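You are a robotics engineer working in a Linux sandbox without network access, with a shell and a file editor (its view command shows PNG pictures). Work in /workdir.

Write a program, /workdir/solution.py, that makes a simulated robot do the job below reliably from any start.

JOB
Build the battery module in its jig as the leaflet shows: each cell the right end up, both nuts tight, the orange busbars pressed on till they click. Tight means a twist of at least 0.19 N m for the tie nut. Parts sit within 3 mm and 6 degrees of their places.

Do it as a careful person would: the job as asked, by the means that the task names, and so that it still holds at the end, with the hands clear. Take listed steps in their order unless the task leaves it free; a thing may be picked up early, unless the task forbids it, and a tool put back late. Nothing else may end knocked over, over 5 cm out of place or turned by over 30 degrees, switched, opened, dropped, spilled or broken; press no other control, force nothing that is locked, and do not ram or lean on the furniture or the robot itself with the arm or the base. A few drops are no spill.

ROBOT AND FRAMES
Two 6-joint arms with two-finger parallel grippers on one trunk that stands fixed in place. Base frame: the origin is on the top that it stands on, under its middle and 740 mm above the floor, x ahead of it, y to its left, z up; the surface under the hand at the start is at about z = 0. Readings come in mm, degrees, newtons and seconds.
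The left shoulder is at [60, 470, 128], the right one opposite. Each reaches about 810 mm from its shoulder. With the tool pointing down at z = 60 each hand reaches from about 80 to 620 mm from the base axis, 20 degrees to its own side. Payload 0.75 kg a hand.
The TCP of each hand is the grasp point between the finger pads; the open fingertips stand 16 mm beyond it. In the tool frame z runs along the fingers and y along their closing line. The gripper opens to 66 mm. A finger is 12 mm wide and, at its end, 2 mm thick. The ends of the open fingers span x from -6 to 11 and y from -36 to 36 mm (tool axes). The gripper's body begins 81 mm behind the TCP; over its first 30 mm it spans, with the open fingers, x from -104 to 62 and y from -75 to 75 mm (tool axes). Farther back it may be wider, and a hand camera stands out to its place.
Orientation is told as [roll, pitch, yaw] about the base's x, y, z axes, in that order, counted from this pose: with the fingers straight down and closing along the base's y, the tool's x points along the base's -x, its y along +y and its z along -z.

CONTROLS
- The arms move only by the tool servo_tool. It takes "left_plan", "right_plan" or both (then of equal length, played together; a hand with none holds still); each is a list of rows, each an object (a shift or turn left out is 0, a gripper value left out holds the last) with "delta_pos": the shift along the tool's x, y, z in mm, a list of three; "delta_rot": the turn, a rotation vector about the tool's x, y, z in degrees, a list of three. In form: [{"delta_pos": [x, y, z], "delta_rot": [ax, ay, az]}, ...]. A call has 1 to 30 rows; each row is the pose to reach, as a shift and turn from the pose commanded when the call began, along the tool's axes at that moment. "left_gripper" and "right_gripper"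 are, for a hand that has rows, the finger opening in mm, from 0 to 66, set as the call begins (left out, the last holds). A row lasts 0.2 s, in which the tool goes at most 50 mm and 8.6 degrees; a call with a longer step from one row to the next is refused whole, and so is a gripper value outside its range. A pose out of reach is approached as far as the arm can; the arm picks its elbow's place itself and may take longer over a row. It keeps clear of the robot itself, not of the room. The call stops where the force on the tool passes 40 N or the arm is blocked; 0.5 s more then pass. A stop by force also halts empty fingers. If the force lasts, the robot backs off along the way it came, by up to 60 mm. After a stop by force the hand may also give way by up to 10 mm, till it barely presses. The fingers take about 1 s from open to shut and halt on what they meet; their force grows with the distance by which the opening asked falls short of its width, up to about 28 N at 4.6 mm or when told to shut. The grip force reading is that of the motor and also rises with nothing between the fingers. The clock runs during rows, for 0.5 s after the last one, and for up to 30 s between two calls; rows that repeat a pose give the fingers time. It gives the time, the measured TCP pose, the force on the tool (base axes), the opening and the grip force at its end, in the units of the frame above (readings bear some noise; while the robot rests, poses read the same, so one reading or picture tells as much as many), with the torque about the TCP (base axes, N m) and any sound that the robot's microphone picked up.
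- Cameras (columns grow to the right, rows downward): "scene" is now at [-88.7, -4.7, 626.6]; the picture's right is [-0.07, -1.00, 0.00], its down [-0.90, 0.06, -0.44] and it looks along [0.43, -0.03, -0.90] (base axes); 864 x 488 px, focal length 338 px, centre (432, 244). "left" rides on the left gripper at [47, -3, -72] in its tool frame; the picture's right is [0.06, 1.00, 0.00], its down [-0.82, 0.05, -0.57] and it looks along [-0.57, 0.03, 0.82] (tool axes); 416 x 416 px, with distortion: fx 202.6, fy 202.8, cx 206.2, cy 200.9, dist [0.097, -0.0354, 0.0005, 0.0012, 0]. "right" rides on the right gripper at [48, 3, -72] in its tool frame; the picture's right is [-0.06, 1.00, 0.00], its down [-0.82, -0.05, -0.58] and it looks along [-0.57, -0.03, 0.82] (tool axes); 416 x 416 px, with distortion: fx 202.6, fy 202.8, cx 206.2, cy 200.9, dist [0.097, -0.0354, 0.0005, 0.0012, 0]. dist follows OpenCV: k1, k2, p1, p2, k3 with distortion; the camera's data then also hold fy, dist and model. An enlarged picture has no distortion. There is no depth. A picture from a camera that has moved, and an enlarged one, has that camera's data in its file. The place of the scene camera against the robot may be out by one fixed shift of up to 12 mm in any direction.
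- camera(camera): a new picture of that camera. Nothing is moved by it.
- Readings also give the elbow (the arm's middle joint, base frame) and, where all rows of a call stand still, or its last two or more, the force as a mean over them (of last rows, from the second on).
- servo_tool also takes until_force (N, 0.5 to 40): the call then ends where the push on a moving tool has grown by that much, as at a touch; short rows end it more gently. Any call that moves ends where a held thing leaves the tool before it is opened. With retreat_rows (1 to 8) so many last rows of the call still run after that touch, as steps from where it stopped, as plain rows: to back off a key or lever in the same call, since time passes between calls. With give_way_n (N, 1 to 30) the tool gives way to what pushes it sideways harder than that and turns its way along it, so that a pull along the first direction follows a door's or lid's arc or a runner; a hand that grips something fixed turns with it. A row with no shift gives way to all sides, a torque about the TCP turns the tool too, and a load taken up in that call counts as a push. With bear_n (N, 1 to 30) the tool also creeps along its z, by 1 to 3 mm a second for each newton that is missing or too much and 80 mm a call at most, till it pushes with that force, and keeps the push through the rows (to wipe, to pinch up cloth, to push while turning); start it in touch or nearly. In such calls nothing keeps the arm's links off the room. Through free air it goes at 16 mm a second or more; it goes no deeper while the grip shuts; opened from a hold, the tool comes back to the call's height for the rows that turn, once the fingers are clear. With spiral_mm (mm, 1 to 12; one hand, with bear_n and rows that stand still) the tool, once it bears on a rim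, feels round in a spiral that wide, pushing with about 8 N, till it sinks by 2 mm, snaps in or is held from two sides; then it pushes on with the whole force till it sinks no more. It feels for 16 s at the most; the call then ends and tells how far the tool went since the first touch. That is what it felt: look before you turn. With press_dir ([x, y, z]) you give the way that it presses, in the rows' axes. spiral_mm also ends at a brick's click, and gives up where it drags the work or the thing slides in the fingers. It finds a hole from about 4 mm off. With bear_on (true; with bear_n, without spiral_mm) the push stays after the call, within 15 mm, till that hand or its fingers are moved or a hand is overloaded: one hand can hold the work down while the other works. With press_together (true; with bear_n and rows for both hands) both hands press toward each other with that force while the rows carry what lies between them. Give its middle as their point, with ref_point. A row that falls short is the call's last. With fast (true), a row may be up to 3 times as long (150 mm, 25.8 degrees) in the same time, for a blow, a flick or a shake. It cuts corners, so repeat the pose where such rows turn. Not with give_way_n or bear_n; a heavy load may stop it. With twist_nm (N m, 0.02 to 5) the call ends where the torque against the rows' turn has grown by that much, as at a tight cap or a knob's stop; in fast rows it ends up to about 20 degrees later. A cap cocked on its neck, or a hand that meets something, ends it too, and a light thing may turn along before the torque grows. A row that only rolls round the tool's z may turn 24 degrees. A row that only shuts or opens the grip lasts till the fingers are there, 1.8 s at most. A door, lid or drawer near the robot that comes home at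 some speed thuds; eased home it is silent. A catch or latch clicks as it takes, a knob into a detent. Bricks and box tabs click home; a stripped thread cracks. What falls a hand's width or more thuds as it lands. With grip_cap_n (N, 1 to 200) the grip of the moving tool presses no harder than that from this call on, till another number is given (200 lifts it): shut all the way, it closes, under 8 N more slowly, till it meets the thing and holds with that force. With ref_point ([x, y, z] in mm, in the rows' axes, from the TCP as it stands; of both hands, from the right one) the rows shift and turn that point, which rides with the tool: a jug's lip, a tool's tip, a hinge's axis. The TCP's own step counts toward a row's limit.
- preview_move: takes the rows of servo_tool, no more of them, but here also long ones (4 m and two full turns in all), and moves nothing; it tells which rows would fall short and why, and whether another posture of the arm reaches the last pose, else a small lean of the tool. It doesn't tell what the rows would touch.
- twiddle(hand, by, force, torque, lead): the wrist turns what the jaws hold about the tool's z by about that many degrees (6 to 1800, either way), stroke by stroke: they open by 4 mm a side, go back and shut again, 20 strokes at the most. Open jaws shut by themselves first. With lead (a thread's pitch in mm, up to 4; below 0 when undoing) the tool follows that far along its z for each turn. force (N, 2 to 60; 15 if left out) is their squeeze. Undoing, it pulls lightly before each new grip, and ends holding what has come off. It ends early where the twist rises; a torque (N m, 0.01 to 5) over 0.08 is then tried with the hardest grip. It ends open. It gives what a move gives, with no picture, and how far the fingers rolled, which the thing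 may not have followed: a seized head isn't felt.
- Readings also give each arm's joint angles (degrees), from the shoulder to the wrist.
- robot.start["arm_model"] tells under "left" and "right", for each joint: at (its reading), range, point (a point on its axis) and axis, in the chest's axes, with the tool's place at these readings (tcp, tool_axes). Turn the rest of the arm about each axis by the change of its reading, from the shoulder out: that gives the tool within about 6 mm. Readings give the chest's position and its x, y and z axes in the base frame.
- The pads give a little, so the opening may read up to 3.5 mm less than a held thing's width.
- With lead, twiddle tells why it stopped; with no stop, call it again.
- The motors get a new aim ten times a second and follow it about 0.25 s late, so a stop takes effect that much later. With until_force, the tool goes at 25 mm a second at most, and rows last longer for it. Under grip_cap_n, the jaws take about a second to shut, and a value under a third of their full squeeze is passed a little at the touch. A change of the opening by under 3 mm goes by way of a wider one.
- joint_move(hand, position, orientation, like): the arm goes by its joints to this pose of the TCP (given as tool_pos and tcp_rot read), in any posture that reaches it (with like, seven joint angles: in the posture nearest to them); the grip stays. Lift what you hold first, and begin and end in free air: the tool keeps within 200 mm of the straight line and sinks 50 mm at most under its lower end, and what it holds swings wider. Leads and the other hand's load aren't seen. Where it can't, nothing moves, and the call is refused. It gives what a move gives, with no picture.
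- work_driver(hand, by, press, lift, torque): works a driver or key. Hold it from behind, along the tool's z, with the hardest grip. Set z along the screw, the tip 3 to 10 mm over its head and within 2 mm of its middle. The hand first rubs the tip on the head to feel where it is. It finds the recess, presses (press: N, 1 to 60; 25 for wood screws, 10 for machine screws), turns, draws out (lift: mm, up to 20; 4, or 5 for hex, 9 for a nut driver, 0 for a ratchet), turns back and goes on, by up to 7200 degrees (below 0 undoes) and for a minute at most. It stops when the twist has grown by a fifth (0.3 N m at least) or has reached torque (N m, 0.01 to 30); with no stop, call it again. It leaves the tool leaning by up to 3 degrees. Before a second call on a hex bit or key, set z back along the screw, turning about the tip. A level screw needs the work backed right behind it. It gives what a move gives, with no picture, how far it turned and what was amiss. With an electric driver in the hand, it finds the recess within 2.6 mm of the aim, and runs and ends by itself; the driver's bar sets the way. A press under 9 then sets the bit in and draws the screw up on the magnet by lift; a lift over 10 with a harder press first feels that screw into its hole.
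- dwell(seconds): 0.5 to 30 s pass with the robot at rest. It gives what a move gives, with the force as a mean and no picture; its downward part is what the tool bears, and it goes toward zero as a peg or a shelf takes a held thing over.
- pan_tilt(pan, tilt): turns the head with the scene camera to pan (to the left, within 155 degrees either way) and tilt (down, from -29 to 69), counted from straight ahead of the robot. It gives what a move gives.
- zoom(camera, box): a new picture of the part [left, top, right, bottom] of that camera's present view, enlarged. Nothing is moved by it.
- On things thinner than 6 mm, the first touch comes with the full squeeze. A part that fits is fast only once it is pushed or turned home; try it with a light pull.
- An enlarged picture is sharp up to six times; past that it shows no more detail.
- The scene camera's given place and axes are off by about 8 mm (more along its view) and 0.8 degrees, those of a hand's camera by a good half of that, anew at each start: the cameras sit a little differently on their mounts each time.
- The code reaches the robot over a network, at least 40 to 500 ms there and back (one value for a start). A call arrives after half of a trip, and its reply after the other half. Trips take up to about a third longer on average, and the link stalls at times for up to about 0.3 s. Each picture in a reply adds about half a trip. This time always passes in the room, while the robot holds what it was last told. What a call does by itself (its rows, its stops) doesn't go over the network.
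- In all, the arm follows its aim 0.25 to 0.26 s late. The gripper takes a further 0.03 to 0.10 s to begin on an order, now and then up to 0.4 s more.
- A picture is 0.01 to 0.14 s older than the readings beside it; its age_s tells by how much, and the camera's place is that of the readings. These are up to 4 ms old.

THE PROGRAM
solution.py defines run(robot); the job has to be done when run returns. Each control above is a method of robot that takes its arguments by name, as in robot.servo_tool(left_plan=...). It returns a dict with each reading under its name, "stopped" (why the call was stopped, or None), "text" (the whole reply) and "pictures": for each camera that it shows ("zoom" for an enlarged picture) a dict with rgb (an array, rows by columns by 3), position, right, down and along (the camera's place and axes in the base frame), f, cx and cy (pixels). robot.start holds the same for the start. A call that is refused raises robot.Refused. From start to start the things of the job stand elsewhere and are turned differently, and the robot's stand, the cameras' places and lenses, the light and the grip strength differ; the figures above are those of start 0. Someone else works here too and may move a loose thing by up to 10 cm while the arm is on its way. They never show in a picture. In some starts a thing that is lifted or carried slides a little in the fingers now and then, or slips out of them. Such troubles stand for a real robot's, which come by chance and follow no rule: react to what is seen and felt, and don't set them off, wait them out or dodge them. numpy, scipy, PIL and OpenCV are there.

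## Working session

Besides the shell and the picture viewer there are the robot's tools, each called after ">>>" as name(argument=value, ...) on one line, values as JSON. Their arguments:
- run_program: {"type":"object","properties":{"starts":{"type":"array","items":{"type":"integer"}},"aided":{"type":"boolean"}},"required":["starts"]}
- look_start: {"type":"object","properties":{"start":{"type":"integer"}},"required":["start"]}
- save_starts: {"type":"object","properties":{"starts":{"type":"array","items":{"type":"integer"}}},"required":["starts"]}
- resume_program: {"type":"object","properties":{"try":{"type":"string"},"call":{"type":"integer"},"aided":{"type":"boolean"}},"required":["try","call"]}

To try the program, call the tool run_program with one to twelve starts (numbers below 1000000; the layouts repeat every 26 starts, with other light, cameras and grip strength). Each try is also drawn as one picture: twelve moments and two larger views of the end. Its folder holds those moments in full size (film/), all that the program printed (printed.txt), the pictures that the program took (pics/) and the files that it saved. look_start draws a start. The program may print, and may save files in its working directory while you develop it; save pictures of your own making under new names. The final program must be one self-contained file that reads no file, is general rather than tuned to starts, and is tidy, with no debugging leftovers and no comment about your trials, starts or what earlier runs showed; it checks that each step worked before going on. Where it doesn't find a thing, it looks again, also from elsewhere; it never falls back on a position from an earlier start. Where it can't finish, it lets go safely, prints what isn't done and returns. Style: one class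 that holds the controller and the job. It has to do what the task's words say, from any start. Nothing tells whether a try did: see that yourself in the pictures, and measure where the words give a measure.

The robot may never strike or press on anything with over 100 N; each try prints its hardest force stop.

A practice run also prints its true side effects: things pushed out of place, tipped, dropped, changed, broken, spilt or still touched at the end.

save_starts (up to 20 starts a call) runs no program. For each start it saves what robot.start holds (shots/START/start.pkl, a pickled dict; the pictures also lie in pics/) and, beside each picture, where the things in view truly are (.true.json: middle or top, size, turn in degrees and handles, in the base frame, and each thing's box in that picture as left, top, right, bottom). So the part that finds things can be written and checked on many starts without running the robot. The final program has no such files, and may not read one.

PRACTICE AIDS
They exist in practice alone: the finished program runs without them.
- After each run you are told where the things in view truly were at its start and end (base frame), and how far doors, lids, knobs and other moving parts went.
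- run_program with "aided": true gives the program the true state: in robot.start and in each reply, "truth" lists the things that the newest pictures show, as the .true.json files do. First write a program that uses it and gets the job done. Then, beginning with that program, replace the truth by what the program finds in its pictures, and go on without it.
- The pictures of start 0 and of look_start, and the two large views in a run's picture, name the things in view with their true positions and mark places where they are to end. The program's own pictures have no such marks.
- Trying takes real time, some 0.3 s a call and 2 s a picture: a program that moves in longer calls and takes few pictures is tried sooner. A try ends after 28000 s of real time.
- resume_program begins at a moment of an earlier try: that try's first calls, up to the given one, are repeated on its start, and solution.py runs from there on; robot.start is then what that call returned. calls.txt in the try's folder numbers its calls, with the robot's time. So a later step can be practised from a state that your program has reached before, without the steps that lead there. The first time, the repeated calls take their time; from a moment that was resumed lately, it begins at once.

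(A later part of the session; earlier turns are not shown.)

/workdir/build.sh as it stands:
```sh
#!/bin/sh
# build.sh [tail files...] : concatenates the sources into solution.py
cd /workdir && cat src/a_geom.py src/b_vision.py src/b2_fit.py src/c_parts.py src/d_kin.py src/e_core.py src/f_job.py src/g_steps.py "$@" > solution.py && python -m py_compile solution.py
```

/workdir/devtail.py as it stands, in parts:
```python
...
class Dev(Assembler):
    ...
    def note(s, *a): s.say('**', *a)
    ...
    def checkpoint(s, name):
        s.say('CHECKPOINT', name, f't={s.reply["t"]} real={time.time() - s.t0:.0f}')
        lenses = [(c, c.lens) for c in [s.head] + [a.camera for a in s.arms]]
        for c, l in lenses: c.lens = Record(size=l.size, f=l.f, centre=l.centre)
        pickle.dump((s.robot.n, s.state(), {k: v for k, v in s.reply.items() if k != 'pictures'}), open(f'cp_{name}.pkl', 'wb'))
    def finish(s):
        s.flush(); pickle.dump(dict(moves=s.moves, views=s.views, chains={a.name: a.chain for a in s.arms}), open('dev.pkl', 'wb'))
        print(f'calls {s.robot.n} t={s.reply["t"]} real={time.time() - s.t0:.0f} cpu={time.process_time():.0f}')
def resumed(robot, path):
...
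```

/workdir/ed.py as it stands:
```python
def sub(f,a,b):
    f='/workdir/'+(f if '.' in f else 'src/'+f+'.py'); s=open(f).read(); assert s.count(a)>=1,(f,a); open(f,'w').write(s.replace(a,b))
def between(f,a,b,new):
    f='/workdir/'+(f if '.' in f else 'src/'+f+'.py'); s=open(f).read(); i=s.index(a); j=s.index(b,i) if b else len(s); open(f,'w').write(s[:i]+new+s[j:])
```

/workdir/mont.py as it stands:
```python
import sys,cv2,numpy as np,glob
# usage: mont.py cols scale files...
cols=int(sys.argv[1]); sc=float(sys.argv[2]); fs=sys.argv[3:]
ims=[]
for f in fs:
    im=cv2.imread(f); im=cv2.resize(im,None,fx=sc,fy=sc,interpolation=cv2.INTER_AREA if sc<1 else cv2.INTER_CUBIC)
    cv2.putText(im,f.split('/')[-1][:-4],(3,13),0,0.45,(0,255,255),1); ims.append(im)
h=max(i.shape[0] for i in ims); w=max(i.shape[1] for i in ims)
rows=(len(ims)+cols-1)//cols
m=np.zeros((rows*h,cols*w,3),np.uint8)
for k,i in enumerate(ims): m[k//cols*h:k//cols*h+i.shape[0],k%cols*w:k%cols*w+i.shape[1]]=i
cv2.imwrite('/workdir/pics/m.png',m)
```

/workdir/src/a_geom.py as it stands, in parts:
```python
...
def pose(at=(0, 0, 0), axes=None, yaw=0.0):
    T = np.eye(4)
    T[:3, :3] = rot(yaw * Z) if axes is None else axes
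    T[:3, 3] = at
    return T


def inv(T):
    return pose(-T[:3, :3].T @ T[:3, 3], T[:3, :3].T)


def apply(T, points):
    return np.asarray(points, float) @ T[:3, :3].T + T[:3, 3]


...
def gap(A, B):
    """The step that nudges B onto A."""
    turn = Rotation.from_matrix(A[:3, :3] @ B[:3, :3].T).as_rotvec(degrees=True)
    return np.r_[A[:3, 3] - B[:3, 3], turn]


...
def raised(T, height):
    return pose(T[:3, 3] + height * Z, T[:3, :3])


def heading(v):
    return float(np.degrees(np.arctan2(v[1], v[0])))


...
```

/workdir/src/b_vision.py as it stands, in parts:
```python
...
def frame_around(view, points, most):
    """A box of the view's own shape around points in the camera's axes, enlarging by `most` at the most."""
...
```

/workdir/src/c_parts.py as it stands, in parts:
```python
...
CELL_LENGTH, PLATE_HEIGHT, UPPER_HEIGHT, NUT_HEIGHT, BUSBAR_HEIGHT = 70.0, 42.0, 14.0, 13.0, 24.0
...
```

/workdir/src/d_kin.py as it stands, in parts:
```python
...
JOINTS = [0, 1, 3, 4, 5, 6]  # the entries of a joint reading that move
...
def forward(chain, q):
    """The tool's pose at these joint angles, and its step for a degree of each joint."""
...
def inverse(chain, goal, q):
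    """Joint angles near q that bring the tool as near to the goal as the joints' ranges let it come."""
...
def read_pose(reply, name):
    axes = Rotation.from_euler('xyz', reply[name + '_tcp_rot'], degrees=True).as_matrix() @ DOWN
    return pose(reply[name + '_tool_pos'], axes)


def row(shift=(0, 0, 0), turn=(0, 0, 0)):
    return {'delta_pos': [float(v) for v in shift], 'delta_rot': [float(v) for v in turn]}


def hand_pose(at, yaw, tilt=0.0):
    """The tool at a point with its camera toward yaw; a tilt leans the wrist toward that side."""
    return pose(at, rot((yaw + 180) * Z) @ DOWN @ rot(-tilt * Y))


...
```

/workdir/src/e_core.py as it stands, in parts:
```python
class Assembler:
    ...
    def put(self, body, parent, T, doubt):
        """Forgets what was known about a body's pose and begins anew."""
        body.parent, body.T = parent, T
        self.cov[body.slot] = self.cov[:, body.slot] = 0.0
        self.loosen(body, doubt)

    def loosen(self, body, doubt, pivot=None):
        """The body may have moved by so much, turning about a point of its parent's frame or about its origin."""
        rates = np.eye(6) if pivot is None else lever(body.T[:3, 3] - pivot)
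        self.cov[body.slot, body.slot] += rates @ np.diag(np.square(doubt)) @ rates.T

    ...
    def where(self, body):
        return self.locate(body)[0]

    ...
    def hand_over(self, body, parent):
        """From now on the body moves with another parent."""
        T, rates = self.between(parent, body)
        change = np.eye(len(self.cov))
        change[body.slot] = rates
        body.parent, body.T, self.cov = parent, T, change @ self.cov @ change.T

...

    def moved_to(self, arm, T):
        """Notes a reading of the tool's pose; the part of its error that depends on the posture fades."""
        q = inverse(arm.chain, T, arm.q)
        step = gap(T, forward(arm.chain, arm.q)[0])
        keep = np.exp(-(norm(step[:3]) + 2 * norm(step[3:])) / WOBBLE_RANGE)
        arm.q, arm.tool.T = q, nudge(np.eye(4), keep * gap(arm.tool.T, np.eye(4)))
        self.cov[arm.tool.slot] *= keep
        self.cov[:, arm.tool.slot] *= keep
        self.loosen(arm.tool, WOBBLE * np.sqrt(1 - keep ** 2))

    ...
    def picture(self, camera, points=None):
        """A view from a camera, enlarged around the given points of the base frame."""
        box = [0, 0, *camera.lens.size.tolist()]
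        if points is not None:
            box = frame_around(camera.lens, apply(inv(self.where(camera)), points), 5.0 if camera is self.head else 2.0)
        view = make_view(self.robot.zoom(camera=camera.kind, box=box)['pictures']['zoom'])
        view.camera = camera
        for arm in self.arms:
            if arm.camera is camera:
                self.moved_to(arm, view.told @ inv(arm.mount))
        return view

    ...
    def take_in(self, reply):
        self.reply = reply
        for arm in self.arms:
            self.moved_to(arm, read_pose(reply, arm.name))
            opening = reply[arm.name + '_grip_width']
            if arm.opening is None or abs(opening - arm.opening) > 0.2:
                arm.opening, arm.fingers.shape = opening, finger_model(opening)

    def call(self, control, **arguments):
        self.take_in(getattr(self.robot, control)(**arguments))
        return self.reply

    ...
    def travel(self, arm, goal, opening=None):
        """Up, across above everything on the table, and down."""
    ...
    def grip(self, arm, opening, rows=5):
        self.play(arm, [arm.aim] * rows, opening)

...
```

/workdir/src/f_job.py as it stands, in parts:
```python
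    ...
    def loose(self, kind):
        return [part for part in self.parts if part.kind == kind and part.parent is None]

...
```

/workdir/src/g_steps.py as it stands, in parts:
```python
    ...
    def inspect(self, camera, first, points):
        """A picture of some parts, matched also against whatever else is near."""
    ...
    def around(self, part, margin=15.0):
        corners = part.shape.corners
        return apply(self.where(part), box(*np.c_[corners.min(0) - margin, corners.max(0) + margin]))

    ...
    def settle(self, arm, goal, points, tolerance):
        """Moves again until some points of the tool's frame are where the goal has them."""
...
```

>>> resume_program(try="018_start1", call=399)

```text
start 1: the program ran to its end; ended at 789 s after 34 calls; force stops 0; side effects: none; picture: runs/019_start1/film.png
truly, at the start (base frame, mm): lower cell holder middle [86.0, -235.0, 47.0], turned -106.0 degrees; cooling plate middle [115.0, 138.0, 21.0], turned -82.0 degrees; upper cell holder middle [308.0, -268.0, 7.0], turned 109.0 degrees; module cell middle [397.0, 362.0, 39.0], turned -77.0 degrees; module cell middle [342.0, 395.0, 39.0], turned -30.0 degrees; module cell middle [362.0, 309.0, 39.0], turned 17.0 degrees; module cell middle [431.0, 415.0, 39.0], turned 64.0 degrees; module cell middle [461.0, 287.0, 39.0], turned 111.0 degrees; module cell middle [371.0, 266.0, 39.0], turned 158.0 degrees; module cell middle [416.0, 276.0, 39.0], turned -155.0 degrees; module cell middle [352.0, 352.0, 39.0], turned -108.0 degrees; module cell middle [406.0, 319.0, 39.0], turned -61.0 degrees; module cell middle [441.0, 372.0, 39.0], turned -14.0 degrees; module cell middle [387.0, 405.0, 39.0], turned 33.0 degrees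; module cell middle [451.0, 329.0, 39.0], turned 80.0 degrees; insulated busbar middle [408.0, 143.0, 17.0], turned -91.0 degrees
truly, at the end (base frame, mm): lower cell holder middle [272.0, 60.0, 57.0], turned -90.0 degrees; cooling plate middle [272.0, 61.0, 53.0], turned -90.0 degrees; upper cell holder middle [272.0, 60.0, 82.0], turned 90.0 degrees; module cell middle [290.0, 73.0, 49.0], turned -133.0 degrees; module cell middle [254.0, 125.0, 49.0], turned -3.0 degrees; module cell middle [290.0, -5.0, 49.0], turned -55.0 degrees; module cell middle [290.0, 99.0, 49.0], turned -24.0 degrees; module cell middle [254.0, 73.0, 49.0], turned 40.0 degrees; module cell middle [254.0, 21.0, 49.0], turned 110.0 degrees; module cell middle [254.0, -5.0, 49.0], turned 134.0 degrees; module cell middle [254.0, 47.0, 49.0], turned -179.0 degrees; module cell middle [290.0, 21.0, 49.0], turned -126.0 degrees; module cell middle [291.0, 125.0, 49.0], turned -81.0 degrees; module cell middle [254.0, 99.0, 49.0], turned -36.0 degrees; module cell middle [290.0, 47.0, 49.0], turned 10.0 degrees; insulated busbar middle [408.0, 143.0, 17.0], turned -91.0 degrees
t: 729.0
left_tool_pos: [330.7, 441.2, 231.1]
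left_tcp_rot: [1.9, 3.2, -1.1]
left_force: [-0.6, 0.0, 0.7]
left_mean force: [-0.11, -0.17, 0.16]
left_moment: [-0.01, 0.0, -0.03]
left_grip_width: 16.2
left_grasp_force: 0.0
left_joint angles: [7.2, -14.2, 0.0, 104.9, -1.5, 92.8, 5.9]
left_elbow: [43.9, 470.3, 432.1]
right_tool_pos: [275.0, -44.9, 108.8]
right_tcp_rot: [-2.4, 0.5, -87.8]
right_force: [2.2, 3.6, 3.0]
right_mean force: [1.21, 3.11, 2.82]
right_moment: [-0.21, 0.09, -0.03]
right_grip_width: 66.1
right_grasp_force: 0.0
right_joint angles: [62.2, 26.1, 0.0, 76.0, 2.4, 78.7, 149.4]
right_elbow: [149.9, -305.0, 368.5]
chest position: [-0.1, 0.1, 128.1]
chest axes: [[1.0, 0.0, 0.0], [0.0, 1.0, 0.0], [0.0, 0.0, 1.0]]
head pan, tilt: [-0.1, 62.0]
fingers rolled: 250.0
strokes: 6
t: 788.4
left_tool_pos: [330.7, 441.2, 231.1]
left_tcp_rot: [1.9, 3.2, -1.1]
left_force: [0.1, 0.5, -0.4]
left_mean force: [0.09, -0.01, -0.04]
left_moment: [0.01, -0.04, 0.0]
left_grip_width: 16.2
left_grasp_force: 0.0
left_joint angles: [7.2, -14.3, 0.0, 104.9, -1.5, 92.8, 6.0]
left_elbow: [43.9, 470.3, 432.1]
right_tool_pos: [272.9, -48.1, 107.1]
right_tcp_rot: [-2.2, 1.7, -42.6]
right_force: [-2.2, -4.4, -3.0]
right_mean force: [-2.64, -4.76, -2.91]
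right_moment: [0.22, -0.13, -0.02]
right_grip_width: 39.7
right_grasp_force: 0.0
right_joint angles: [62.3, 26.1, 0.0, 76.4, 2.3, 79.2, 104.4]
right_elbow: [145.1, -307.8, 373.0]
chest position: [-0.1, 0.1, 128.1]
chest axes: [[1.0, 0.0, 0.0], [0.0, 1.0, 0.0], [0.0, 0.0, 1.0]]
head pan, tilt: [-0.1, 62.0]
fingers rolled: 360.0
strokes: 6
calls 433 t=788.4 real=123 cpu=2
```

```bash
cd /workdir && cat runs/019_start1/replies.txt; grep -v "sees \(plus\|minus\|busbar\)" runs/019_start1/log.txt | cut -c1-170; ls runs/019_start1/v; python mont.py 3 0.6 $(ls runs/019_start1/v/* | tail -9)
```

```text
428 twiddle None ['fingers rolled: 250.0', 'strokes: 6']
431 twiddle None ['fingers rolled: 360.0', 'strokes: 6']
[399] ** choice nut right 0.6 220 [  0.   0.  18.   0.   0. 180.]
[400] r move to [ 444.4 -154.9   82.3] err=[ 1.25  0.49  0.34  0.04  0.21 -0.18] F=[1.9, 1.2, 3.2] g=37.9 
[401]    r sees nut32 ok n=57 share=0.84 surp=3.5 step=[-3.44  2.25  1.41 -0.1   0.32 -0.01]
[402] r move to [ 442.5 -154.1   37.4] err=[ 0.94 -0.26  0.18  0.14 -0.1   0.16] F=[1.4, 1.1, 3.5] g=37.9 
[403]    r sees nut32 ok n=58 share=0.87 surp=1.4 step=[-0.42  0.17  0.88  0.08 -0.06 -0.01]
[404] r move to [ 440.5 -154.9   36.8] err=[-0.87 -1.17 -0.33  0.01  0.08  0.18] F=[10.0, 7.9, -1.5] g=37.9 
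[405] r move to [ 441.6 -153.7   37.8] err=[ 0.22  0.04  0.68 -0.27  0.09 -0.12] F=[-9.1, -7.3, -0.6] g=37.9 
[406] r move (contact) to [ 441.7 -152.4   19.4] err=[ 0.34  1.31  1.19 -0.05  0.16 -0.21] F=[2.3, 1.7, 3.8] g=37.9 
[407] r move to [ 442.1 -153.9   17.8] err=[ 0.67 -0.14 -0.33 -0.2  -0.11 -0.01] F=[10.4, 8.8, -2.5] g=37.9 
[408] ** gripped 24.5 26.0 [ 0.66 -0.44 -0.01 -0.13 -0.04 -0.01]
[409] r move (contact) to [ 441.2 -152.9   61.8] err=[-0.73  1.17 -1.49 -0.01 -0.01  0.07] F=[1.7, 0.4, -6.0] g=24.5 
[410]    r sees nut32 ok n=45 share=0.88 surp=2.2 step=[-0.23 -1.35  1.16 -2.12  1.44 -0.01]
[410] ** in hand [   1.24   -0.07   16.86   -3.79    0.91 -179.95] 24.5
[411] r move to [273.8 -43.5 145.9] err=[-0.02  1.75 -2.05 -0.15  0.17 -0.44] F=[2.5, 5.3, -0.2] g=24.5 
[412]    r sees nut32 ok n=41 share=0.83 surp=1.1 step=[0.06 0.04 0.01 0.95 0.06 0.  ]
[412]    r sees jig12 ok n=129 share=0.90 surp=1.6 step=[ 0.72 -0.16 -0.32  0.16  0.15 -0.25]
[412]    r sees lower14 ok n=47 share=0.79 surp=1.7 step=[ 0.05  0.46 -0.32  0.07  0.07  0.07]
[412]    r sees upper15 ok n=127 share=0.94 surp=2.2 step=[ 0.    0.19 -0.48  0.18 -0.26  0.28]
[412] ** in hand [   1.19   -0.11   16.85   -2.33    0.83 -179.93] 24.5
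[413] r move to [274.1 -45.3 147. ] err=[-0.48 -0.58  0.45 -0.16  0.15 -0.29] F=[2.3, 3.4, -2.1] g=24.5 
[414] r move to [274.6 -43.6 124.6] err=[ 0.07  1.17 -0.96 -0.05 -0.04  0.02] F=[0.7, 0.8, 2.9] g=24.5 
[415]    r sees nut32 ok n=40 share=0.88 surp=0.4 step=[ 0.01  0.01 -0.02  0.38  0.01 -0.  ]
[415]    r sees jig12 ok n=114 share=0.88 surp=1.2 step=[-0.15 -0.27  0.18 -0.    0.16 -0.05]
[415]    r sees lower14 ok n=36 share=0.92 surp=2.1 step=[ 0.14  0.62  0.03 -0.04  0.01  0.02]
[415]    r sees upper15 ok n=92 share=0.92 surp=1.7 step=[ 0.1   0.15 -0.22  0.16 -0.22  0.05]
[415] ** in hand [   1.17   -0.11   16.86   -1.74    0.82 -179.92] 24.5
[416] r move to [274.2 -44.1 124.4] err=[-0.28  0.55 -0.87  0.13  0.05  0.1 ] F=[3.6, 8.2, -0.3] g=24.5 
[417] r move to [274.3 -43.9 126.3] err=[-0.27  0.65  1.03  0.13  0.05  0.1 ] F=[-1.9, -2.8, -4.0] g=24.5 
[418] r move to [275.5 -44.2 125.3] err=[ 0.93  0.34  0.03  0.14 -0.25 -0.4 ] F=[-0.7, -0.3, -1.0] g=24.5 
[419] r move to [273.8 -44.7 126.6] err=[-0.77 -0.06  1.33 -0.07  0.14  0.1 ] F=[-0.1, 0.1, 0.2] g=24.5 
[420] r move to [273.8 -44.8 125.2] err=[-0.76 -0.16 -0.08 -0.07  0.14  0.2 ] F=[2.0, 3.3, 2.9] g=24.5 
[421] r move to [274.5 -44.6 125.3] err=[-0.06  0.04  0.02  0.04 -0.05 -0.2 ] F=[-2.1, -5.2, -3.0] g=24.5 
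[421] CHECKPOINT nut_over t=643.0 real=19
[422] r move (contact) to [274.4 -43.7 121.2] err=[-0.17  0.92  0.92  0.04  0.05  0.2 ] F=[0.7, 0.6, 7.7] g=24.5 
[422] ** lowered 14 [-0.89 -0.21 14.91 -0.05  0.04  0.2 ]
[423] r move (contact) to [274.1 -44.1 116.3] err=[-0.38  0.51 -0.99  0.14 -0.04  0.2 ] F=[2.7, 5.7, 1.7] g=24.5 
[423] ** lowered 11 [-0.52 -0.38 10.    0.04  0.14  0.2 ]
[424] r move (contact) to [273.9 -44.2 114.6] err=[-0.58  0.4   0.3   0.14  0.06  0.2 ] F=[1.9, 4.4, 12.2] g=24.5 
[424] ** lowered 8 [-0.42 -0.61  8.3  -0.06  0.14  0.2 ]
[425] r move (contact) to [273.9 -44.2 114.6] err=[-0.58  0.39  3.3   0.14  0.06  0.1 ] F=[1.4, 2.1, 13.3] g=24.5 
[425] ** lowered 5 [-0.42 -0.61  8.3  -0.06  0.14  0.1 ]
[427]    r sees nut32 ok n=40 share=0.93 surp=0.8 step=[-0.1   0.05 -0.18 -0.27 -0.03 -0.  ]
[427] CHECKPOINT nut_on t=648.1 real=27
[428] ** nut [ -3.99   3.54   1.51  10.39 -25.56 155.72]
[431] ** nut [  -8.62    1.27    0.03  -37.47   50.74 -130.21]
0401.jpg
0403.jpg
0410.jpg
0412.jpg
0415.jpg
0426.jpg
0427.jpg
0429.jpg
0430.jpg
0432.jpg
0433.jpg
```

View /workdir/pics/m.png

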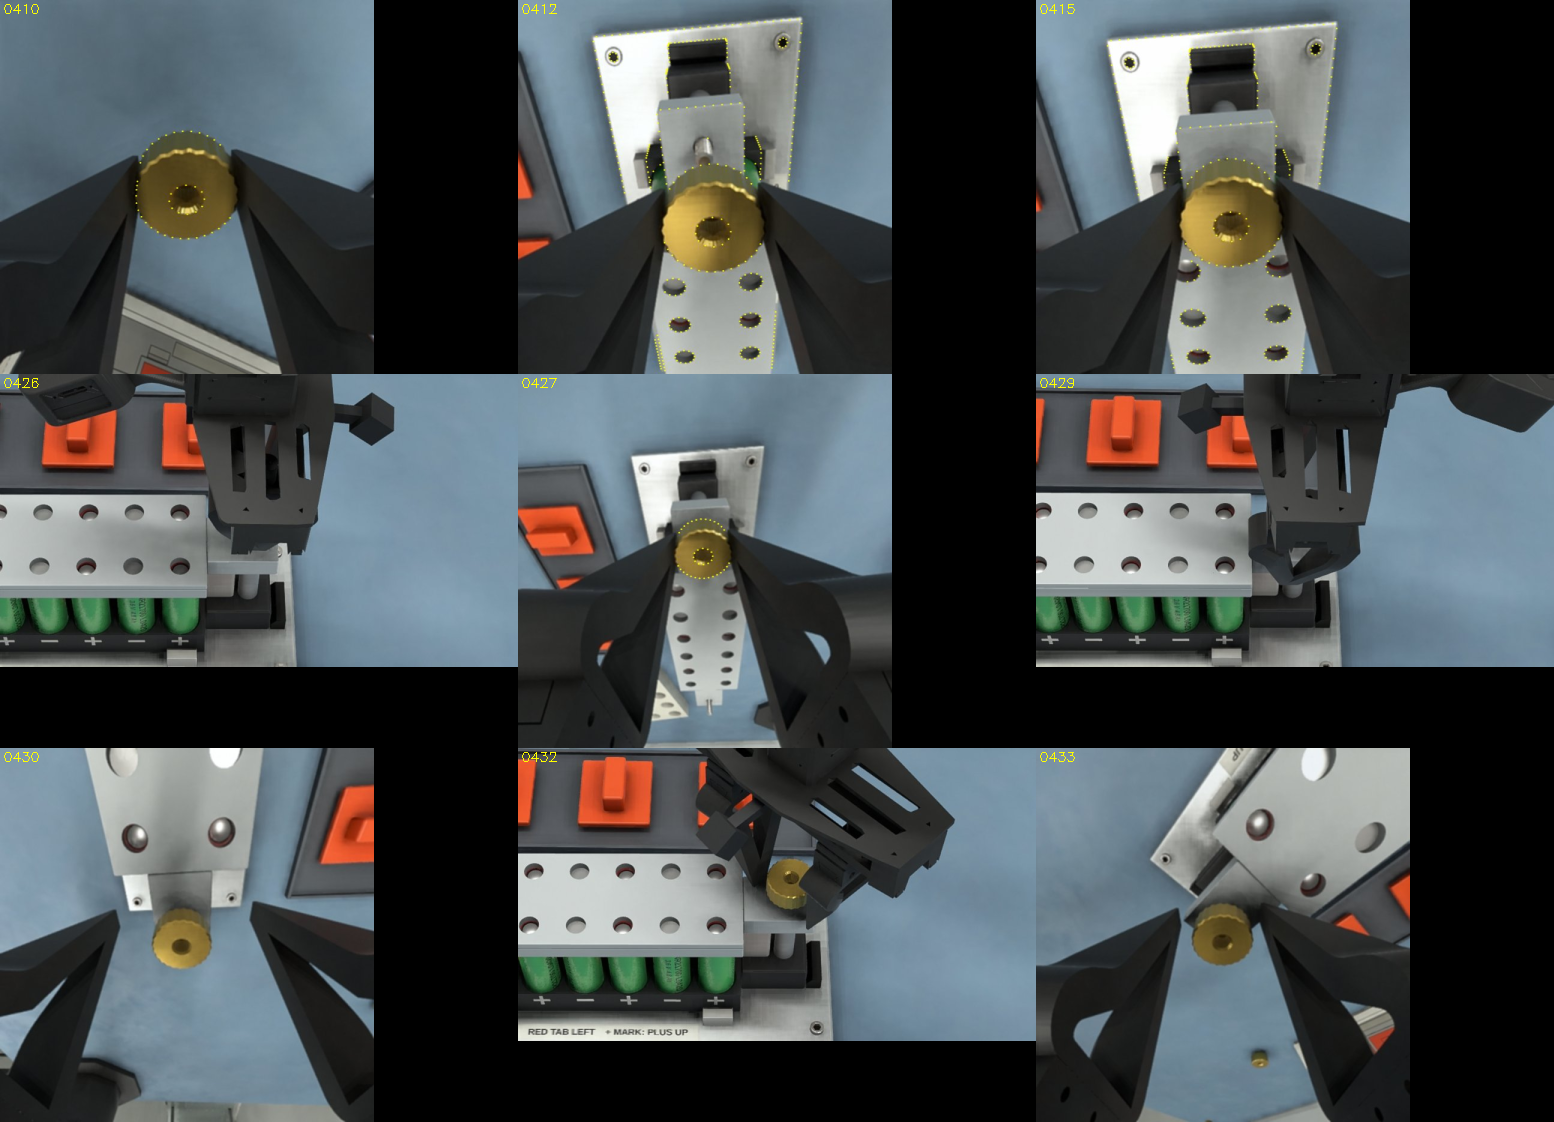

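```bash
cd /workdir && cat > x3.py <<'EOF'
def run(robot):
    s = resumed(robot, '/workdir/runs/019_start1/cp_nut_on.pkl')
    try:
        arm = s.arms[1]; part = arm.load
        print(arm.chain.low, arm.chain.high, arm.q, forward(arm.chain, arm.q)[1][:, 5])
        place = Record(parent=s.upper, seat=pose((-106, 0, UPPER_HEIGHT)), keys=[0 * Z])
        def roll(to, opening=None, **o):
            a0 = arm.aim.copy(); n = int(abs(to - a0[5]) / 20) + 1
            rows = [row(turn=(0, 0, (to - a0[5]) * k / n * sign)) for k in range(1, n + 1)]
            if opening is not None: o[arm.name + '_gripper'] = opening
            r = s.call('servo_tool', **{arm.name + '_plan': rows}, **o)
            arm.aim = np.r_[a0[:5], to]
            s.note('roll', to, arm.q, r['stopped'], r[arm.name + '_force'], r[arm.name + '_moment'], arm.opening, r['t'])
            return r
        T, rates = forward(arm.chain, arm.q); sign = np.sign(rates[3:, 5] @ T[:3, 2])
        first = True
        for k in range(14):
            r = roll((arm.aim[5] + 150 * sign) if first else 85 * sign, twist_nm=0.2)
            if r['stopped']: print(r['text']); break
            s.grip(arm, 38, 1)
            if first:
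                s.hand_over(part, s.upper); arm.load = None; first = False
                s.put(part, s.upper, raised(place.seat, 8), [0.3, 0.3, 1, 0.5, 0.5, 0])
            roll(-85 * sign)
            s.loosen(part, [0, 0, 1, 0, 0, 0])
            s.inspect(arm.camera, [s.upper, part], s.around(part, 50))
            s.note('nut', gap(part.T, place.seat))
            T = s.where(arm.tool); N = s.where(part)
            goal = hand_pose(N[:3, 3] + 18 * Z, heading(T[:3, 0]))
            s.settle(arm, goal, [10 * Z], 1.0)
            s.grip(arm, 0, 1)
        s.checkpoint('nut_down')
    finally:
        s.finish()
EOF
./build.sh devtail.py x3.py
```

```text
(no output)
```

>>> resume_program(try="019_start1", call=427)

```text
start 1: the program crashed; ended at 655 s after 5 calls; force stops 0; side effects: none; picture: runs/020_start1/film.png
truly, at the start (base frame, mm): lower cell holder middle [86.0, -235.0, 47.0], turned -106.0 degrees; cooling plate middle [115.0, 138.0, 21.0], turned -82.0 degrees; upper cell holder middle [308.0, -268.0, 7.0], turned 109.0 degrees; module cell middle [397.0, 362.0, 39.0], turned -77.0 degrees; module cell middle [342.0, 395.0, 39.0], turned -30.0 degrees; module cell middle [362.0, 309.0, 39.0], turned 17.0 degrees; module cell middle [431.0, 415.0, 39.0], turned 64.0 degrees; module cell middle [461.0, 287.0, 39.0], turned 111.0 degrees; module cell middle [371.0, 266.0, 39.0], turned 158.0 degrees; module cell middle [416.0, 276.0, 39.0], turned -155.0 degrees; module cell middle [352.0, 352.0, 39.0], turned -108.0 degrees; module cell middle [406.0, 319.0, 39.0], turned -61.0 degrees; module cell middle [441.0, 372.0, 39.0], turned -14.0 degrees; module cell middle [387.0, 405.0, 39.0], turned 33.0 degrees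; module cell middle [451.0, 329.0, 39.0], turned 80.0 degrees; insulated busbar middle [408.0, 143.0, 17.0], turned -91.0 degrees
truly, at the end (base frame, mm): lower cell holder middle [272.0, 60.0, 57.0], turned -90.0 degrees; cooling plate middle [272.0, 62.0, 53.0], turned -90.0 degrees; upper cell holder middle [272.0, 61.0, 82.0], turned 90.0 degrees; module cell middle [290.0, 74.0, 49.0], turned -133.0 degrees; module cell middle [254.0, 125.0, 49.0], turned -2.0 degrees; module cell middle [291.0, -4.0, 49.0], turned -55.0 degrees; module cell middle [290.0, 99.0, 49.0], turned -24.0 degrees; module cell middle [254.0, 73.0, 49.0], turned 40.0 degrees; module cell middle [255.0, 21.0, 49.0], turned 110.0 degrees; module cell middle [254.0, -5.0, 49.0], turned 135.0 degrees; module cell middle [254.0, 48.0, 49.0], turned -178.0 degrees; module cell middle [291.0, 21.0, 49.0], turned -126.0 degrees; module cell middle [254.0, 99.0, 49.0], turned -35.0 degrees; module cell middle [290.0, 47.0, 49.0], turned 11.0 degrees; insulated busbar middle [408.0, 143.0, 17.0], turned -91.0 degrees; insulated busbar middle [407.0, 63.0, 17.0], turned -91.0 degrees
[-172.  -60.   22. -172. -102. -172.] [172.  67. 175. 172. 123. 172.] [ 62.62  24.85  76.69   1.55  78.04 -30.06] [ 0.   -0.   -0.   -0.02  0.02 -1.  ]
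calls 432 t=655.2 real=6 cpu=1
Traceback (most recent call last):
  File "solution.py", line 1286, in run
    s.settle(arm, goal, [10 * Z], 1.0)
    ~~~~~~~~^^^^^^^^^^^^^^^^^^^^^^^^^^
  File "solution.py", line 1023, in settle
    self.move(arm, goal)
    ~~~~~~~~~^^^^^^^^^^^
  File "solution.py", line 856, in move
    return self.follow(arm, straight(chain, arm.q, inner, pace), opening, free)
           ~~~~~~~~~~~^^^^^^^^^^^^^^^^^^^^^^^^^^^^^^^^^^^^^^^^^^^^^^^^^^^^^^^^^
  File "solution.py", line 840, in follow
    done = self.play(arm, aims + aims[-1:], opening)
  File "solution.py", line 820, in play
    reply = self.call('servo_tool', **{arm.name + '_plan': [row(s[:3], s[3:]) for s in steps]}, **options)
  File "solution.py", line 795, in call
    self.take_in(getattr(self.robot, control)(**arguments))
                 ~~~~~~~~~~~~~~~~~~~~~~~~~~~~^^^^^^^^^^^^^
  File "solution.py", line 1200, in g
    s.n += 1; r = f(**k)
                  ~^^^^^
Refused: row 1 steps farther than a row can; nothing moved
```

```bash
cd /workdir && cat runs/020_start1/replies.txt; grep -v "sees \(plus\|minus\|busbar\)" runs/020_start1/log.txt | cut -c1-170; ls runs/020_start1/v
```

```text
[428] ** roll 120.1866838372249 [ 62.44  24.7   77.3    1.11  78.2  119.17] None [-5.2, -10.7, 8.0] [0.1, -0.08, 0.09] 24.5 650.5
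[430] ** roll -85.0 [ 66.4   24.71  78.49 172.   -76.27 101.66] None [-2.9, -5.7, -0.2] [0.19, -0.02, 0.01] 38.5 655.2
[431]    r sees upper15 NO n=31 share=0.19 surp=4.5 step=[ 0.26 -5.78 -3.73 -1.02  0.22 -0.08]
[431] ** nut [0. 0. 8. 0. 0. 0.]
0431.jpg
```

```bash
cd /workdir && python - <<'EOF'
from ed import *
sub('e_core', """            self.moved_to(arm, read_pose(reply, arm.name))
""", """            self.moved_to(arm, read_pose(reply, arm.name), np.array(reply[arm.name + '_joint angles'])[JOINTS])
""")
sub('e_core', '''    def moved_to(self, arm, T):
        """Notes a reading of the tool's pose; the part of its error that depends on the posture fades."""
        q = inverse(arm.chain, T, arm.q)''', '''    def moved_to(self, arm, T, near):
        """Notes a reading of the tool's pose; the part of its error that depends on the posture fades."""
        q = inverse(arm.chain, T, near)''')
sub('e_core', "self.moved_to(arm, view.told @ inv(arm.mount))", "self.moved_to(arm, view.told @ inv(arm.mount), arm.q)")
EOF
cat > x3.py <<'EOF'
def run(robot):
    s = resumed(robot, '/workdir/runs/019_start1/cp_nut_on.pkl')
    try:
        arm = s.arms[1]; part = arm.load
        place = Record(parent=s.upper, seat=pose((-106, 0, UPPER_HEIGHT)), keys=[0 * Z])
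        def roll(to, pace=20, **o):
            a0 = arm.aim.copy(); n = int(abs(to - a0[5]) / pace) + 1
            rows = [row(turn=(0, 0, (to - a0[5]) * k / n)) for k in range(1, n + 1)]
            r = s.call('servo_tool', **{arm.name + '_plan': rows}, **o)
            arm.aim = np.r_[a0[:5], to]
            s.note('roll', to, arm.q, r['stopped'], r[arm.name + '_force'], r[arm.name + '_moment'], arm.opening, r['t'])
            return r
        first = True
        for k in range(24):
            r = roll(85, twist_nm=0.2)
            if r['stopped']: print(r['text']); break
            s.grip(arm, 38, 1)
            if first:
                s.hand_over(part, s.upper); arm.load = None; first = False
                s.put(part, s.upper, raised(place.seat, 8), [0.3, 0.3, 1, 0.5, 0.5, 0])
            roll(-85)
            s.loosen(part, [0, 0, 1, 0, 0, 0])
            s.inspect(arm.camera, [s.upper, part], s.around(part, 50))
            s.note('nut', gap(part.T, place.seat))
            T = s.where(arm.tool); N = s.where(part)
            goal = hand_pose(N[:3, 3] + 18 * Z, heading(T[:3, 0]))
            s.settle(arm, goal, [10 * Z], 1.0)
            s.grip(arm, 0, 1)
        s.checkpoint('nut_down')
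    finally:
        s.finish()
EOF
./build.sh devtail.py x3.py
```

```text
(no output)
```

>>> resume_program(try="019_start1", call=427)

```text
start 1: the program ran to its end; ended at 679 s after 14 calls; force stops 0; side effects: none; picture: runs/021_start1/film.png
truly, at the start (base frame, mm): lower cell holder middle [86.0, -235.0, 47.0], turned -106.0 degrees; cooling plate middle [115.0, 138.0, 21.0], turned -82.0 degrees; upper cell holder middle [308.0, -268.0, 7.0], turned 109.0 degrees; module cell middle [397.0, 362.0, 39.0], turned -77.0 degrees; module cell middle [342.0, 395.0, 39.0], turned -30.0 degrees; module cell middle [362.0, 309.0, 39.0], turned 17.0 degrees; module cell middle [431.0, 415.0, 39.0], turned 64.0 degrees; module cell middle [461.0, 287.0, 39.0], turned 111.0 degrees; module cell middle [371.0, 266.0, 39.0], turned 158.0 degrees; module cell middle [416.0, 276.0, 39.0], turned -155.0 degrees; module cell middle [352.0, 352.0, 39.0], turned -108.0 degrees; module cell middle [406.0, 319.0, 39.0], turned -61.0 degrees; module cell middle [441.0, 372.0, 39.0], turned -14.0 degrees; module cell middle [387.0, 405.0, 39.0], turned 33.0 degrees; module cell middle [451.0, 329.0, 39.0], turned 80.0 degrees; insulated busbar middle [408.0, 143.0, 17.0], turned -91.0 degrees
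truly, at the end (base frame, mm): lower cell holder middle [272.0, 60.0, 57.0], turned -90.0 degrees; cooling plate middle [273.0, 61.0, 53.0], turned -90.0 degrees; upper cell holder middle [272.0, 61.0, 82.0], turned 90.0 degrees; module cell middle [290.0, 73.0, 49.0], turned -133.0 degrees; module cell middle [255.0, 126.0, 49.0], turned -3.0 degrees; module cell middle [254.0, 73.0, 49.0], turned 40.0 degrees; module cell middle [254.0, 22.0, 49.0], turned 110.0 degrees; module cell middle [254.0, -4.0, 49.0], turned 134.0 degrees; module cell middle [254.0, 48.0, 49.0], turned -178.0 degrees; module cell middle [254.0, 100.0, 49.0], turned -36.0 degrees; module cell middle [290.0, 47.0, 49.0], turned 10.0 degrees; insulated busbar middle [408.0, 143.0, 17.0], turned -91.0 degrees; insulated busbar middle [406.0, -17.0, 17.0], turned -91.0 degrees; tie nut middle [272.0, -46.0, 103.0], turned 87.0 degrees; tie nut middle [517.0, -218.0, 9.0], turned 17.0 degrees; busbar tray middle [407.0, 63.0, 4.0], turned -91.0 degrees
t: 678.9
left_tool_pos: [330.6, 441.4, 230.8]
left_tcp_rot: [1.9, 3.2, -1.1]
left_force: [1.4, 0.8, 0.3]
left_moment: [-0.02, 0.01, 0.01]
left_grip_width: 16.2
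left_grasp_force: 0.1
left_joint angles: [7.2, -14.2, 0.0, 104.9, -1.5, 92.8, 5.9]
left_elbow: [44.7, 475.1, 431.7]
right_tool_pos: [265.5, 159.5, 116.1]
right_tcp_rot: [23.7, -5.9, -4.4]
right_force: [-3.4, -12.0, -2.3]
right_moment: [0.21, -0.06, -0.03]
right_grip_width: 0.3
right_grasp_force: 20.4
right_joint angles: [71.8, 58.3, 0.0, 19.5, 0.3, 77.8, 74.9]
right_elbow: [148.3, -199.5, 235.9]
right joints allow a turn about the tool's z of: [100.0, -250.0]
chest position: [-0.1, 0.1, 128.1]
chest axes: [[1.0, 0.0, 0.0], [0.0, 1.0, 0.0], [0.0, 0.0, 1.0]]
head pan, tilt: [-0.1, 62.0]
stopped in row 9 (right hand): the held thing left the tool; the commanded pose is now the measured one
calls 441 t=678.9 real=34 cpu=1
```

```bash
cd /workdir && grep -v "sees \(plus\|minus\|busbar\)" runs/021_start1/log.txt | cut -c1-170; cat > x3.py <<'EOF'
def run(robot):
    s = resumed(robot, '/workdir/runs/018_start1/cp_upper.pkl')
    try:
        arm = s.arms[1]
        for part in s.loose('nut') + s.loose('busbar')[:3]:
            p = s.around(part, 10)
            box_ = frame_around(s.head.lens, apply(inv(s.where(s.head)), p), 8.0)
            r = robot.zoom(camera='scene', box=box_)
            print(r.get('truth'))
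        part = s.loose('nut')[0]; P = s.where(part)[:3, 3]
        s.travel(arm, hand_pose(P + (-60, -60, 35), -135, 35), 66)
        s.inspect(arm.camera, [part], s.around(part, 10))
        r = robot.zoom(camera='right', box=frame_around(arm.camera.lens, apply(inv(s.where(arm.camera)), s.around(part, 10)), 5.0)); print(r.get('truth'))
        part = min(s.loose('busbar'), key=lambda b: s.where(b)[1, 3]); P = s.where(part)[:3, 3]
        s.travel(arm, hand_pose(P + (0, -95, 25), -90, 40), 66)
        s.inspect(arm.camera, [part], s.around(part, 10))
        r = robot.zoom(camera='right', box=frame_around(arm.camera.lens, apply(inv(s.where(arm.camera)), s.around(part, 10)), 5.0)); print(r.get('truth'))
    finally:
        s.finish()
EOF
./build.sh devtail.py x3.py
```

```text
[428] ** roll 85 [62.39 24.69 77.23  1.   77.89 84.15] None [-2.3, -8.1, 9.5] [0.01, -0.09, 0.07] 24.5 650.1
[430] ** roll -85 [ 62.51  25.22  77.35   1.27  77.2  -84.31] None [0.8, 2.4, 2.9] [-0.23, 0.02, 0.03] 38.7 654.3
[431]    r sees upper15 ok n=33 share=0.91 surp=1.1 step=[-0.29  0.3  -0.22  0.04 -0.25 -0.01]
[431] ** nut [0. 0. 8. 0. 0. 0.]
[432] r move to [272.2 159.6 113.2] err=[ 1.77 -0.35  0.59  0.03 -0.27  0.1 ] F=[-3.9, -13.0, -0.7] g=38.7 
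[433] r move to [270.9 160.  113. ] err=[ 0.34  0.16  0.17  0.26 -0.3   0.15] F=[6.7, 16.8, 6.8] g=37.6 
[434] r move to [269.9 158.2 116.3] err=[-0.66 -1.64  3.57 -0.15  0.18 -0.18] F=[2.6, 8.7, 2.8] g=38.7 
[435] r move to [270.2 159.9 112.8] err=[-0.37  0.06  0.07  0.05 -0.06  0.18] F=[2.6, 9.6, 11.1] g=38.7 
[436] r move to [269.7 158.9 113.5] err=[-0.88 -0.97  0.75 -0.24  0.16 -0.16] F=[2.3, 5.1, 0.9] g=38.7 
[437] r move to [269.8 159.7 112.8] err=[-0.77 -0.13  0.06  0.   -0.15  0.28] F=[2.5, 8.7, 12.8] g=38.7 
[438] r move to [269.4 158.1 113.2] err=[-1.17 -1.73  0.46 -0.09  0.26 -0.08] F=[-4.6, -13.4, -3.9] g=38.7 
[439] r move to [269.6 158.8 112.9] err=[-0.99 -1.09  0.15 -0.41 -0.07  0.35] F=[-4.3, -14.9, 2.0] g=38.7 
[441] ** roll 85 [71.82 57.11 22.    0.3  76.28 74.93] stopped in row 9 (right hand): the held thing left the tool; the commanded pose is now the measured one [-3.4, -12.
[441] CHECKPOINT nut_down t=678.9 real=34
```

>>> resume_program(try="018_start1", call=399, aided=true)

```text
start 1: the program ran to its end; ended at 625 s after 12 calls; force stops 0; side effects: none; picture: runs/022_start1/film.png
truly, at the start (base frame, mm): lower cell holder middle [86.0, -235.0, 47.0], turned -106.0 degrees; cooling plate middle [115.0, 138.0, 21.0], turned -82.0 degrees; upper cell holder middle [308.0, -268.0, 7.0], turned 109.0 degrees; module cell middle [397.0, 362.0, 39.0], turned -77.0 degrees; module cell middle [342.0, 395.0, 39.0], turned -30.0 degrees; module cell middle [362.0, 309.0, 39.0], turned 17.0 degrees; module cell middle [431.0, 415.0, 39.0], turned 64.0 degrees; module cell middle [461.0, 287.0, 39.0], turned 111.0 degrees; module cell middle [371.0, 266.0, 39.0], turned 158.0 degrees; module cell middle [416.0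, 276.0, 39.0], turned -155.0 degrees; module cell middle [352.0, 352.0, 39.0], turned -108.0 degrees; module cell middle [406.0, 319.0, 39.0], turned -61.0 degrees; module cell middle [441.0, 372.0, 39.0], turned -14.0 degrees; module cell middle [387.0, 405.0, 39.0], turned 33.0 degrees; module cell middle [451.0, 329.0, 39.0], turned 80.0 degrees; insulated busbar middle [408.0, 143.0, 17.0], turned -91.0 degrees
truly, at the end (base frame, mm): lower cell holder middle [272.0, 60.0, 57.0], turned -90.0 degrees; cooling plate middle [273.0, 61.0, 53.0], turned -90.0 degrees; upper cell holder middle [272.0, 60.0, 82.0], turned 90.0 degrees; module cell middle [290.0, 73.0, 49.0], turned -133.0 degrees; module cell middle [254.0, 125.0, 49.0], turned -2.0 degrees; module cell middle [291.0, -4.0, 49.0], turned -55.0 degrees; module cell middle [290.0, 99.0, 49.0], turned -24.0 degrees; module cell middle [254.0, 73.0, 49.0], turned 40.0 degrees; module cell middle [255.0, 21.0, 49.0], turned 110.0 degrees; module cell middle [254.0, -5.0, 49.0], turned 134.0 degrees; module cell middle [254.0, 47.0, 49.0], turned -178.0 degrees; module cell middle [290.0, 125.0, 49.0], turned -81.0 degrees; module cell middle [254.0, 99.0, 49.0], turned -35.0 degrees; module cell middle [290.0, 47.0, 49.0], turned 11.0 degrees; insulated busbar middle [408.0, 143.0, 17.0], turned -91.0 degrees; insulated busbar middle [407.0, 63.0, 17.0], turned -91.0 degrees
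e': [402.0, 341.0, 12.0], 'size': [180.0, 136.0, 24.0], 'yaw': -77.0, 'tilt': 0, 'foot_top_z': [0.0, 24.0]}, {'name': 'busbar tray', 'centre': [407.0, 63.0, 4.0], 'size': [270.0, 84.0, 8.0], 'yaw': -91.0, 'tilt': 0, 'foot_top_z': [0.0, 8.0]}]
[{'name': 'lower cell holder', 'centre': [272.0, 60.0, 57.0], 'size': [240.0, 61.0, 93.0], 'yaw': -90.0, 'tilt': 0, 'foot_top_z': [10.0, 103.0]}, {'name': 'cooling plate', 'centre': [273.0, 61.0, 53.0], 'size': [197.0, 12.0, 42.0], 'yaw': -90.0, 'tilt': 0, 'foot_top_z': [32.0, 74.0]}, {'name': 'upper cell holder', 'centre': [272.0, 60.0, 82.0], 'size': [240.0, 61.0, 14.0], 'yaw': 90.0, 'tilt': 0, 'foot_top_z': [75.0, 89.0]}, {'name': 'module cell', 'centre': [254.0, 125.0, 49.0], 'size': [21.0, 21.0, 70.0], 'yaw': -2.0, 'tilt': 180, 'foot_top_z': [14.0, 84.0]}, {'name': 'module cell', 'centre': [254.0, 73.0, 49.0], 'size': [21.0, 21.0, 70.0], 'yaw': 40.0, 'tilt': 180, 'foot_top_z': [14.0, 84.0]}, {'name': 'module cell', 'centre': [255.0, 21.0, 49.0], 'size': [21.0, 21.0, 70.0], 'yaw': 110.0, 'tilt': 180, 'foot_top_z': [14.0, 84.0]}, {'name': 'module cell', 'centre': [254.0, -5.0, 49.0], 'size': [21.0, 21.0, 70.0], 'yaw': 134.0, 'tilt': 0, 'foot_top_z': [14.0, 84.0]}, {'name': 'module cell', 'centre': [254.0, 47.0, 49.0], 'size': [21.0, 21.0, 70.0], 'yaw': -178.0, 'tilt': 0, 'foot_top_z': [14.0, 84.0]}, {'name': 'module cell', 'centre': [254.0, 99.0, 49.0], 'size': [21.0, 21.0, 70.0], 'yaw': -35.0, 'tilt': 0, 'foot_top_z': [14.0, 84.0]}, {'name': 'insulated busbar', 'centre': [408.0, 143.0, 17.0], 'size': [48.0, 54.0, 24.0], 'yaw': -91.0, 'tilt': 0, 'foot_top_z': [5.0, 29.0]}, {'name': 'insulated busbar', 'centre': [407.0, 63.0, 17.0], 'size': [48.0, 54.0, 24.0], 'yaw': -91.0, 'tilt': 0, 'foot_top_z': [5.0, 29.0]}, {'name': 'insulated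 busbar', 'centre': [406.0, -17.0, 17.0], 'size': [48.0, 54.0, 24.0], 'yaw': -91.0, 'tilt': 0, 'foot_top_z': [5.0, 29.0]}, {'name': 'tie nut', 'centre': [438.0, -153.0, 9.0], 'size': [26.0, 26.0, 17.0], 'yaw': -115.0, 'tilt': 0, 'foot_top_z': [0.0, 17.0]}, {'name': 'tie nut', 'centre': [517.0, -218.0, 9.0], 'size': [26.0, 26.0, 17.0], 'yaw': 17.0, 'tilt': 0, 'foot_top_z': [0.0, 17.0]}, {'name': 'busbar tray', 'centre': [407.0, 63.0, 4.0], 'size': [270.0, 84.0, 8.0], 'yaw': -91.0, 'tilt': 0, 'foot_top_z': [0.0, 8.0]}, {'name': 'graded cell tray', 'centre': [402.0, 341.0, 12.0], 'size': [180.0, 136.0, 24.0], 'yaw': -77.0, 'tilt': 0, 'foot_top_z': [0.0, 24.0]}]
calls 404 t=624.9 real=9 cpu=1
```

```bash
cd /workdir && ls runs/022_start1/pics | grep png; python mont.py 3 0.6 $(ls runs/022_start1/pics/*zoom.png)
```

```text
445_zoom.png
446_zoom.png
447_zoom.png
448_zoom.png
449_zoom.png
450_zoom.png
452_zoom.png
453_zoom.png
456_zoom.png
457_zoom.png
```

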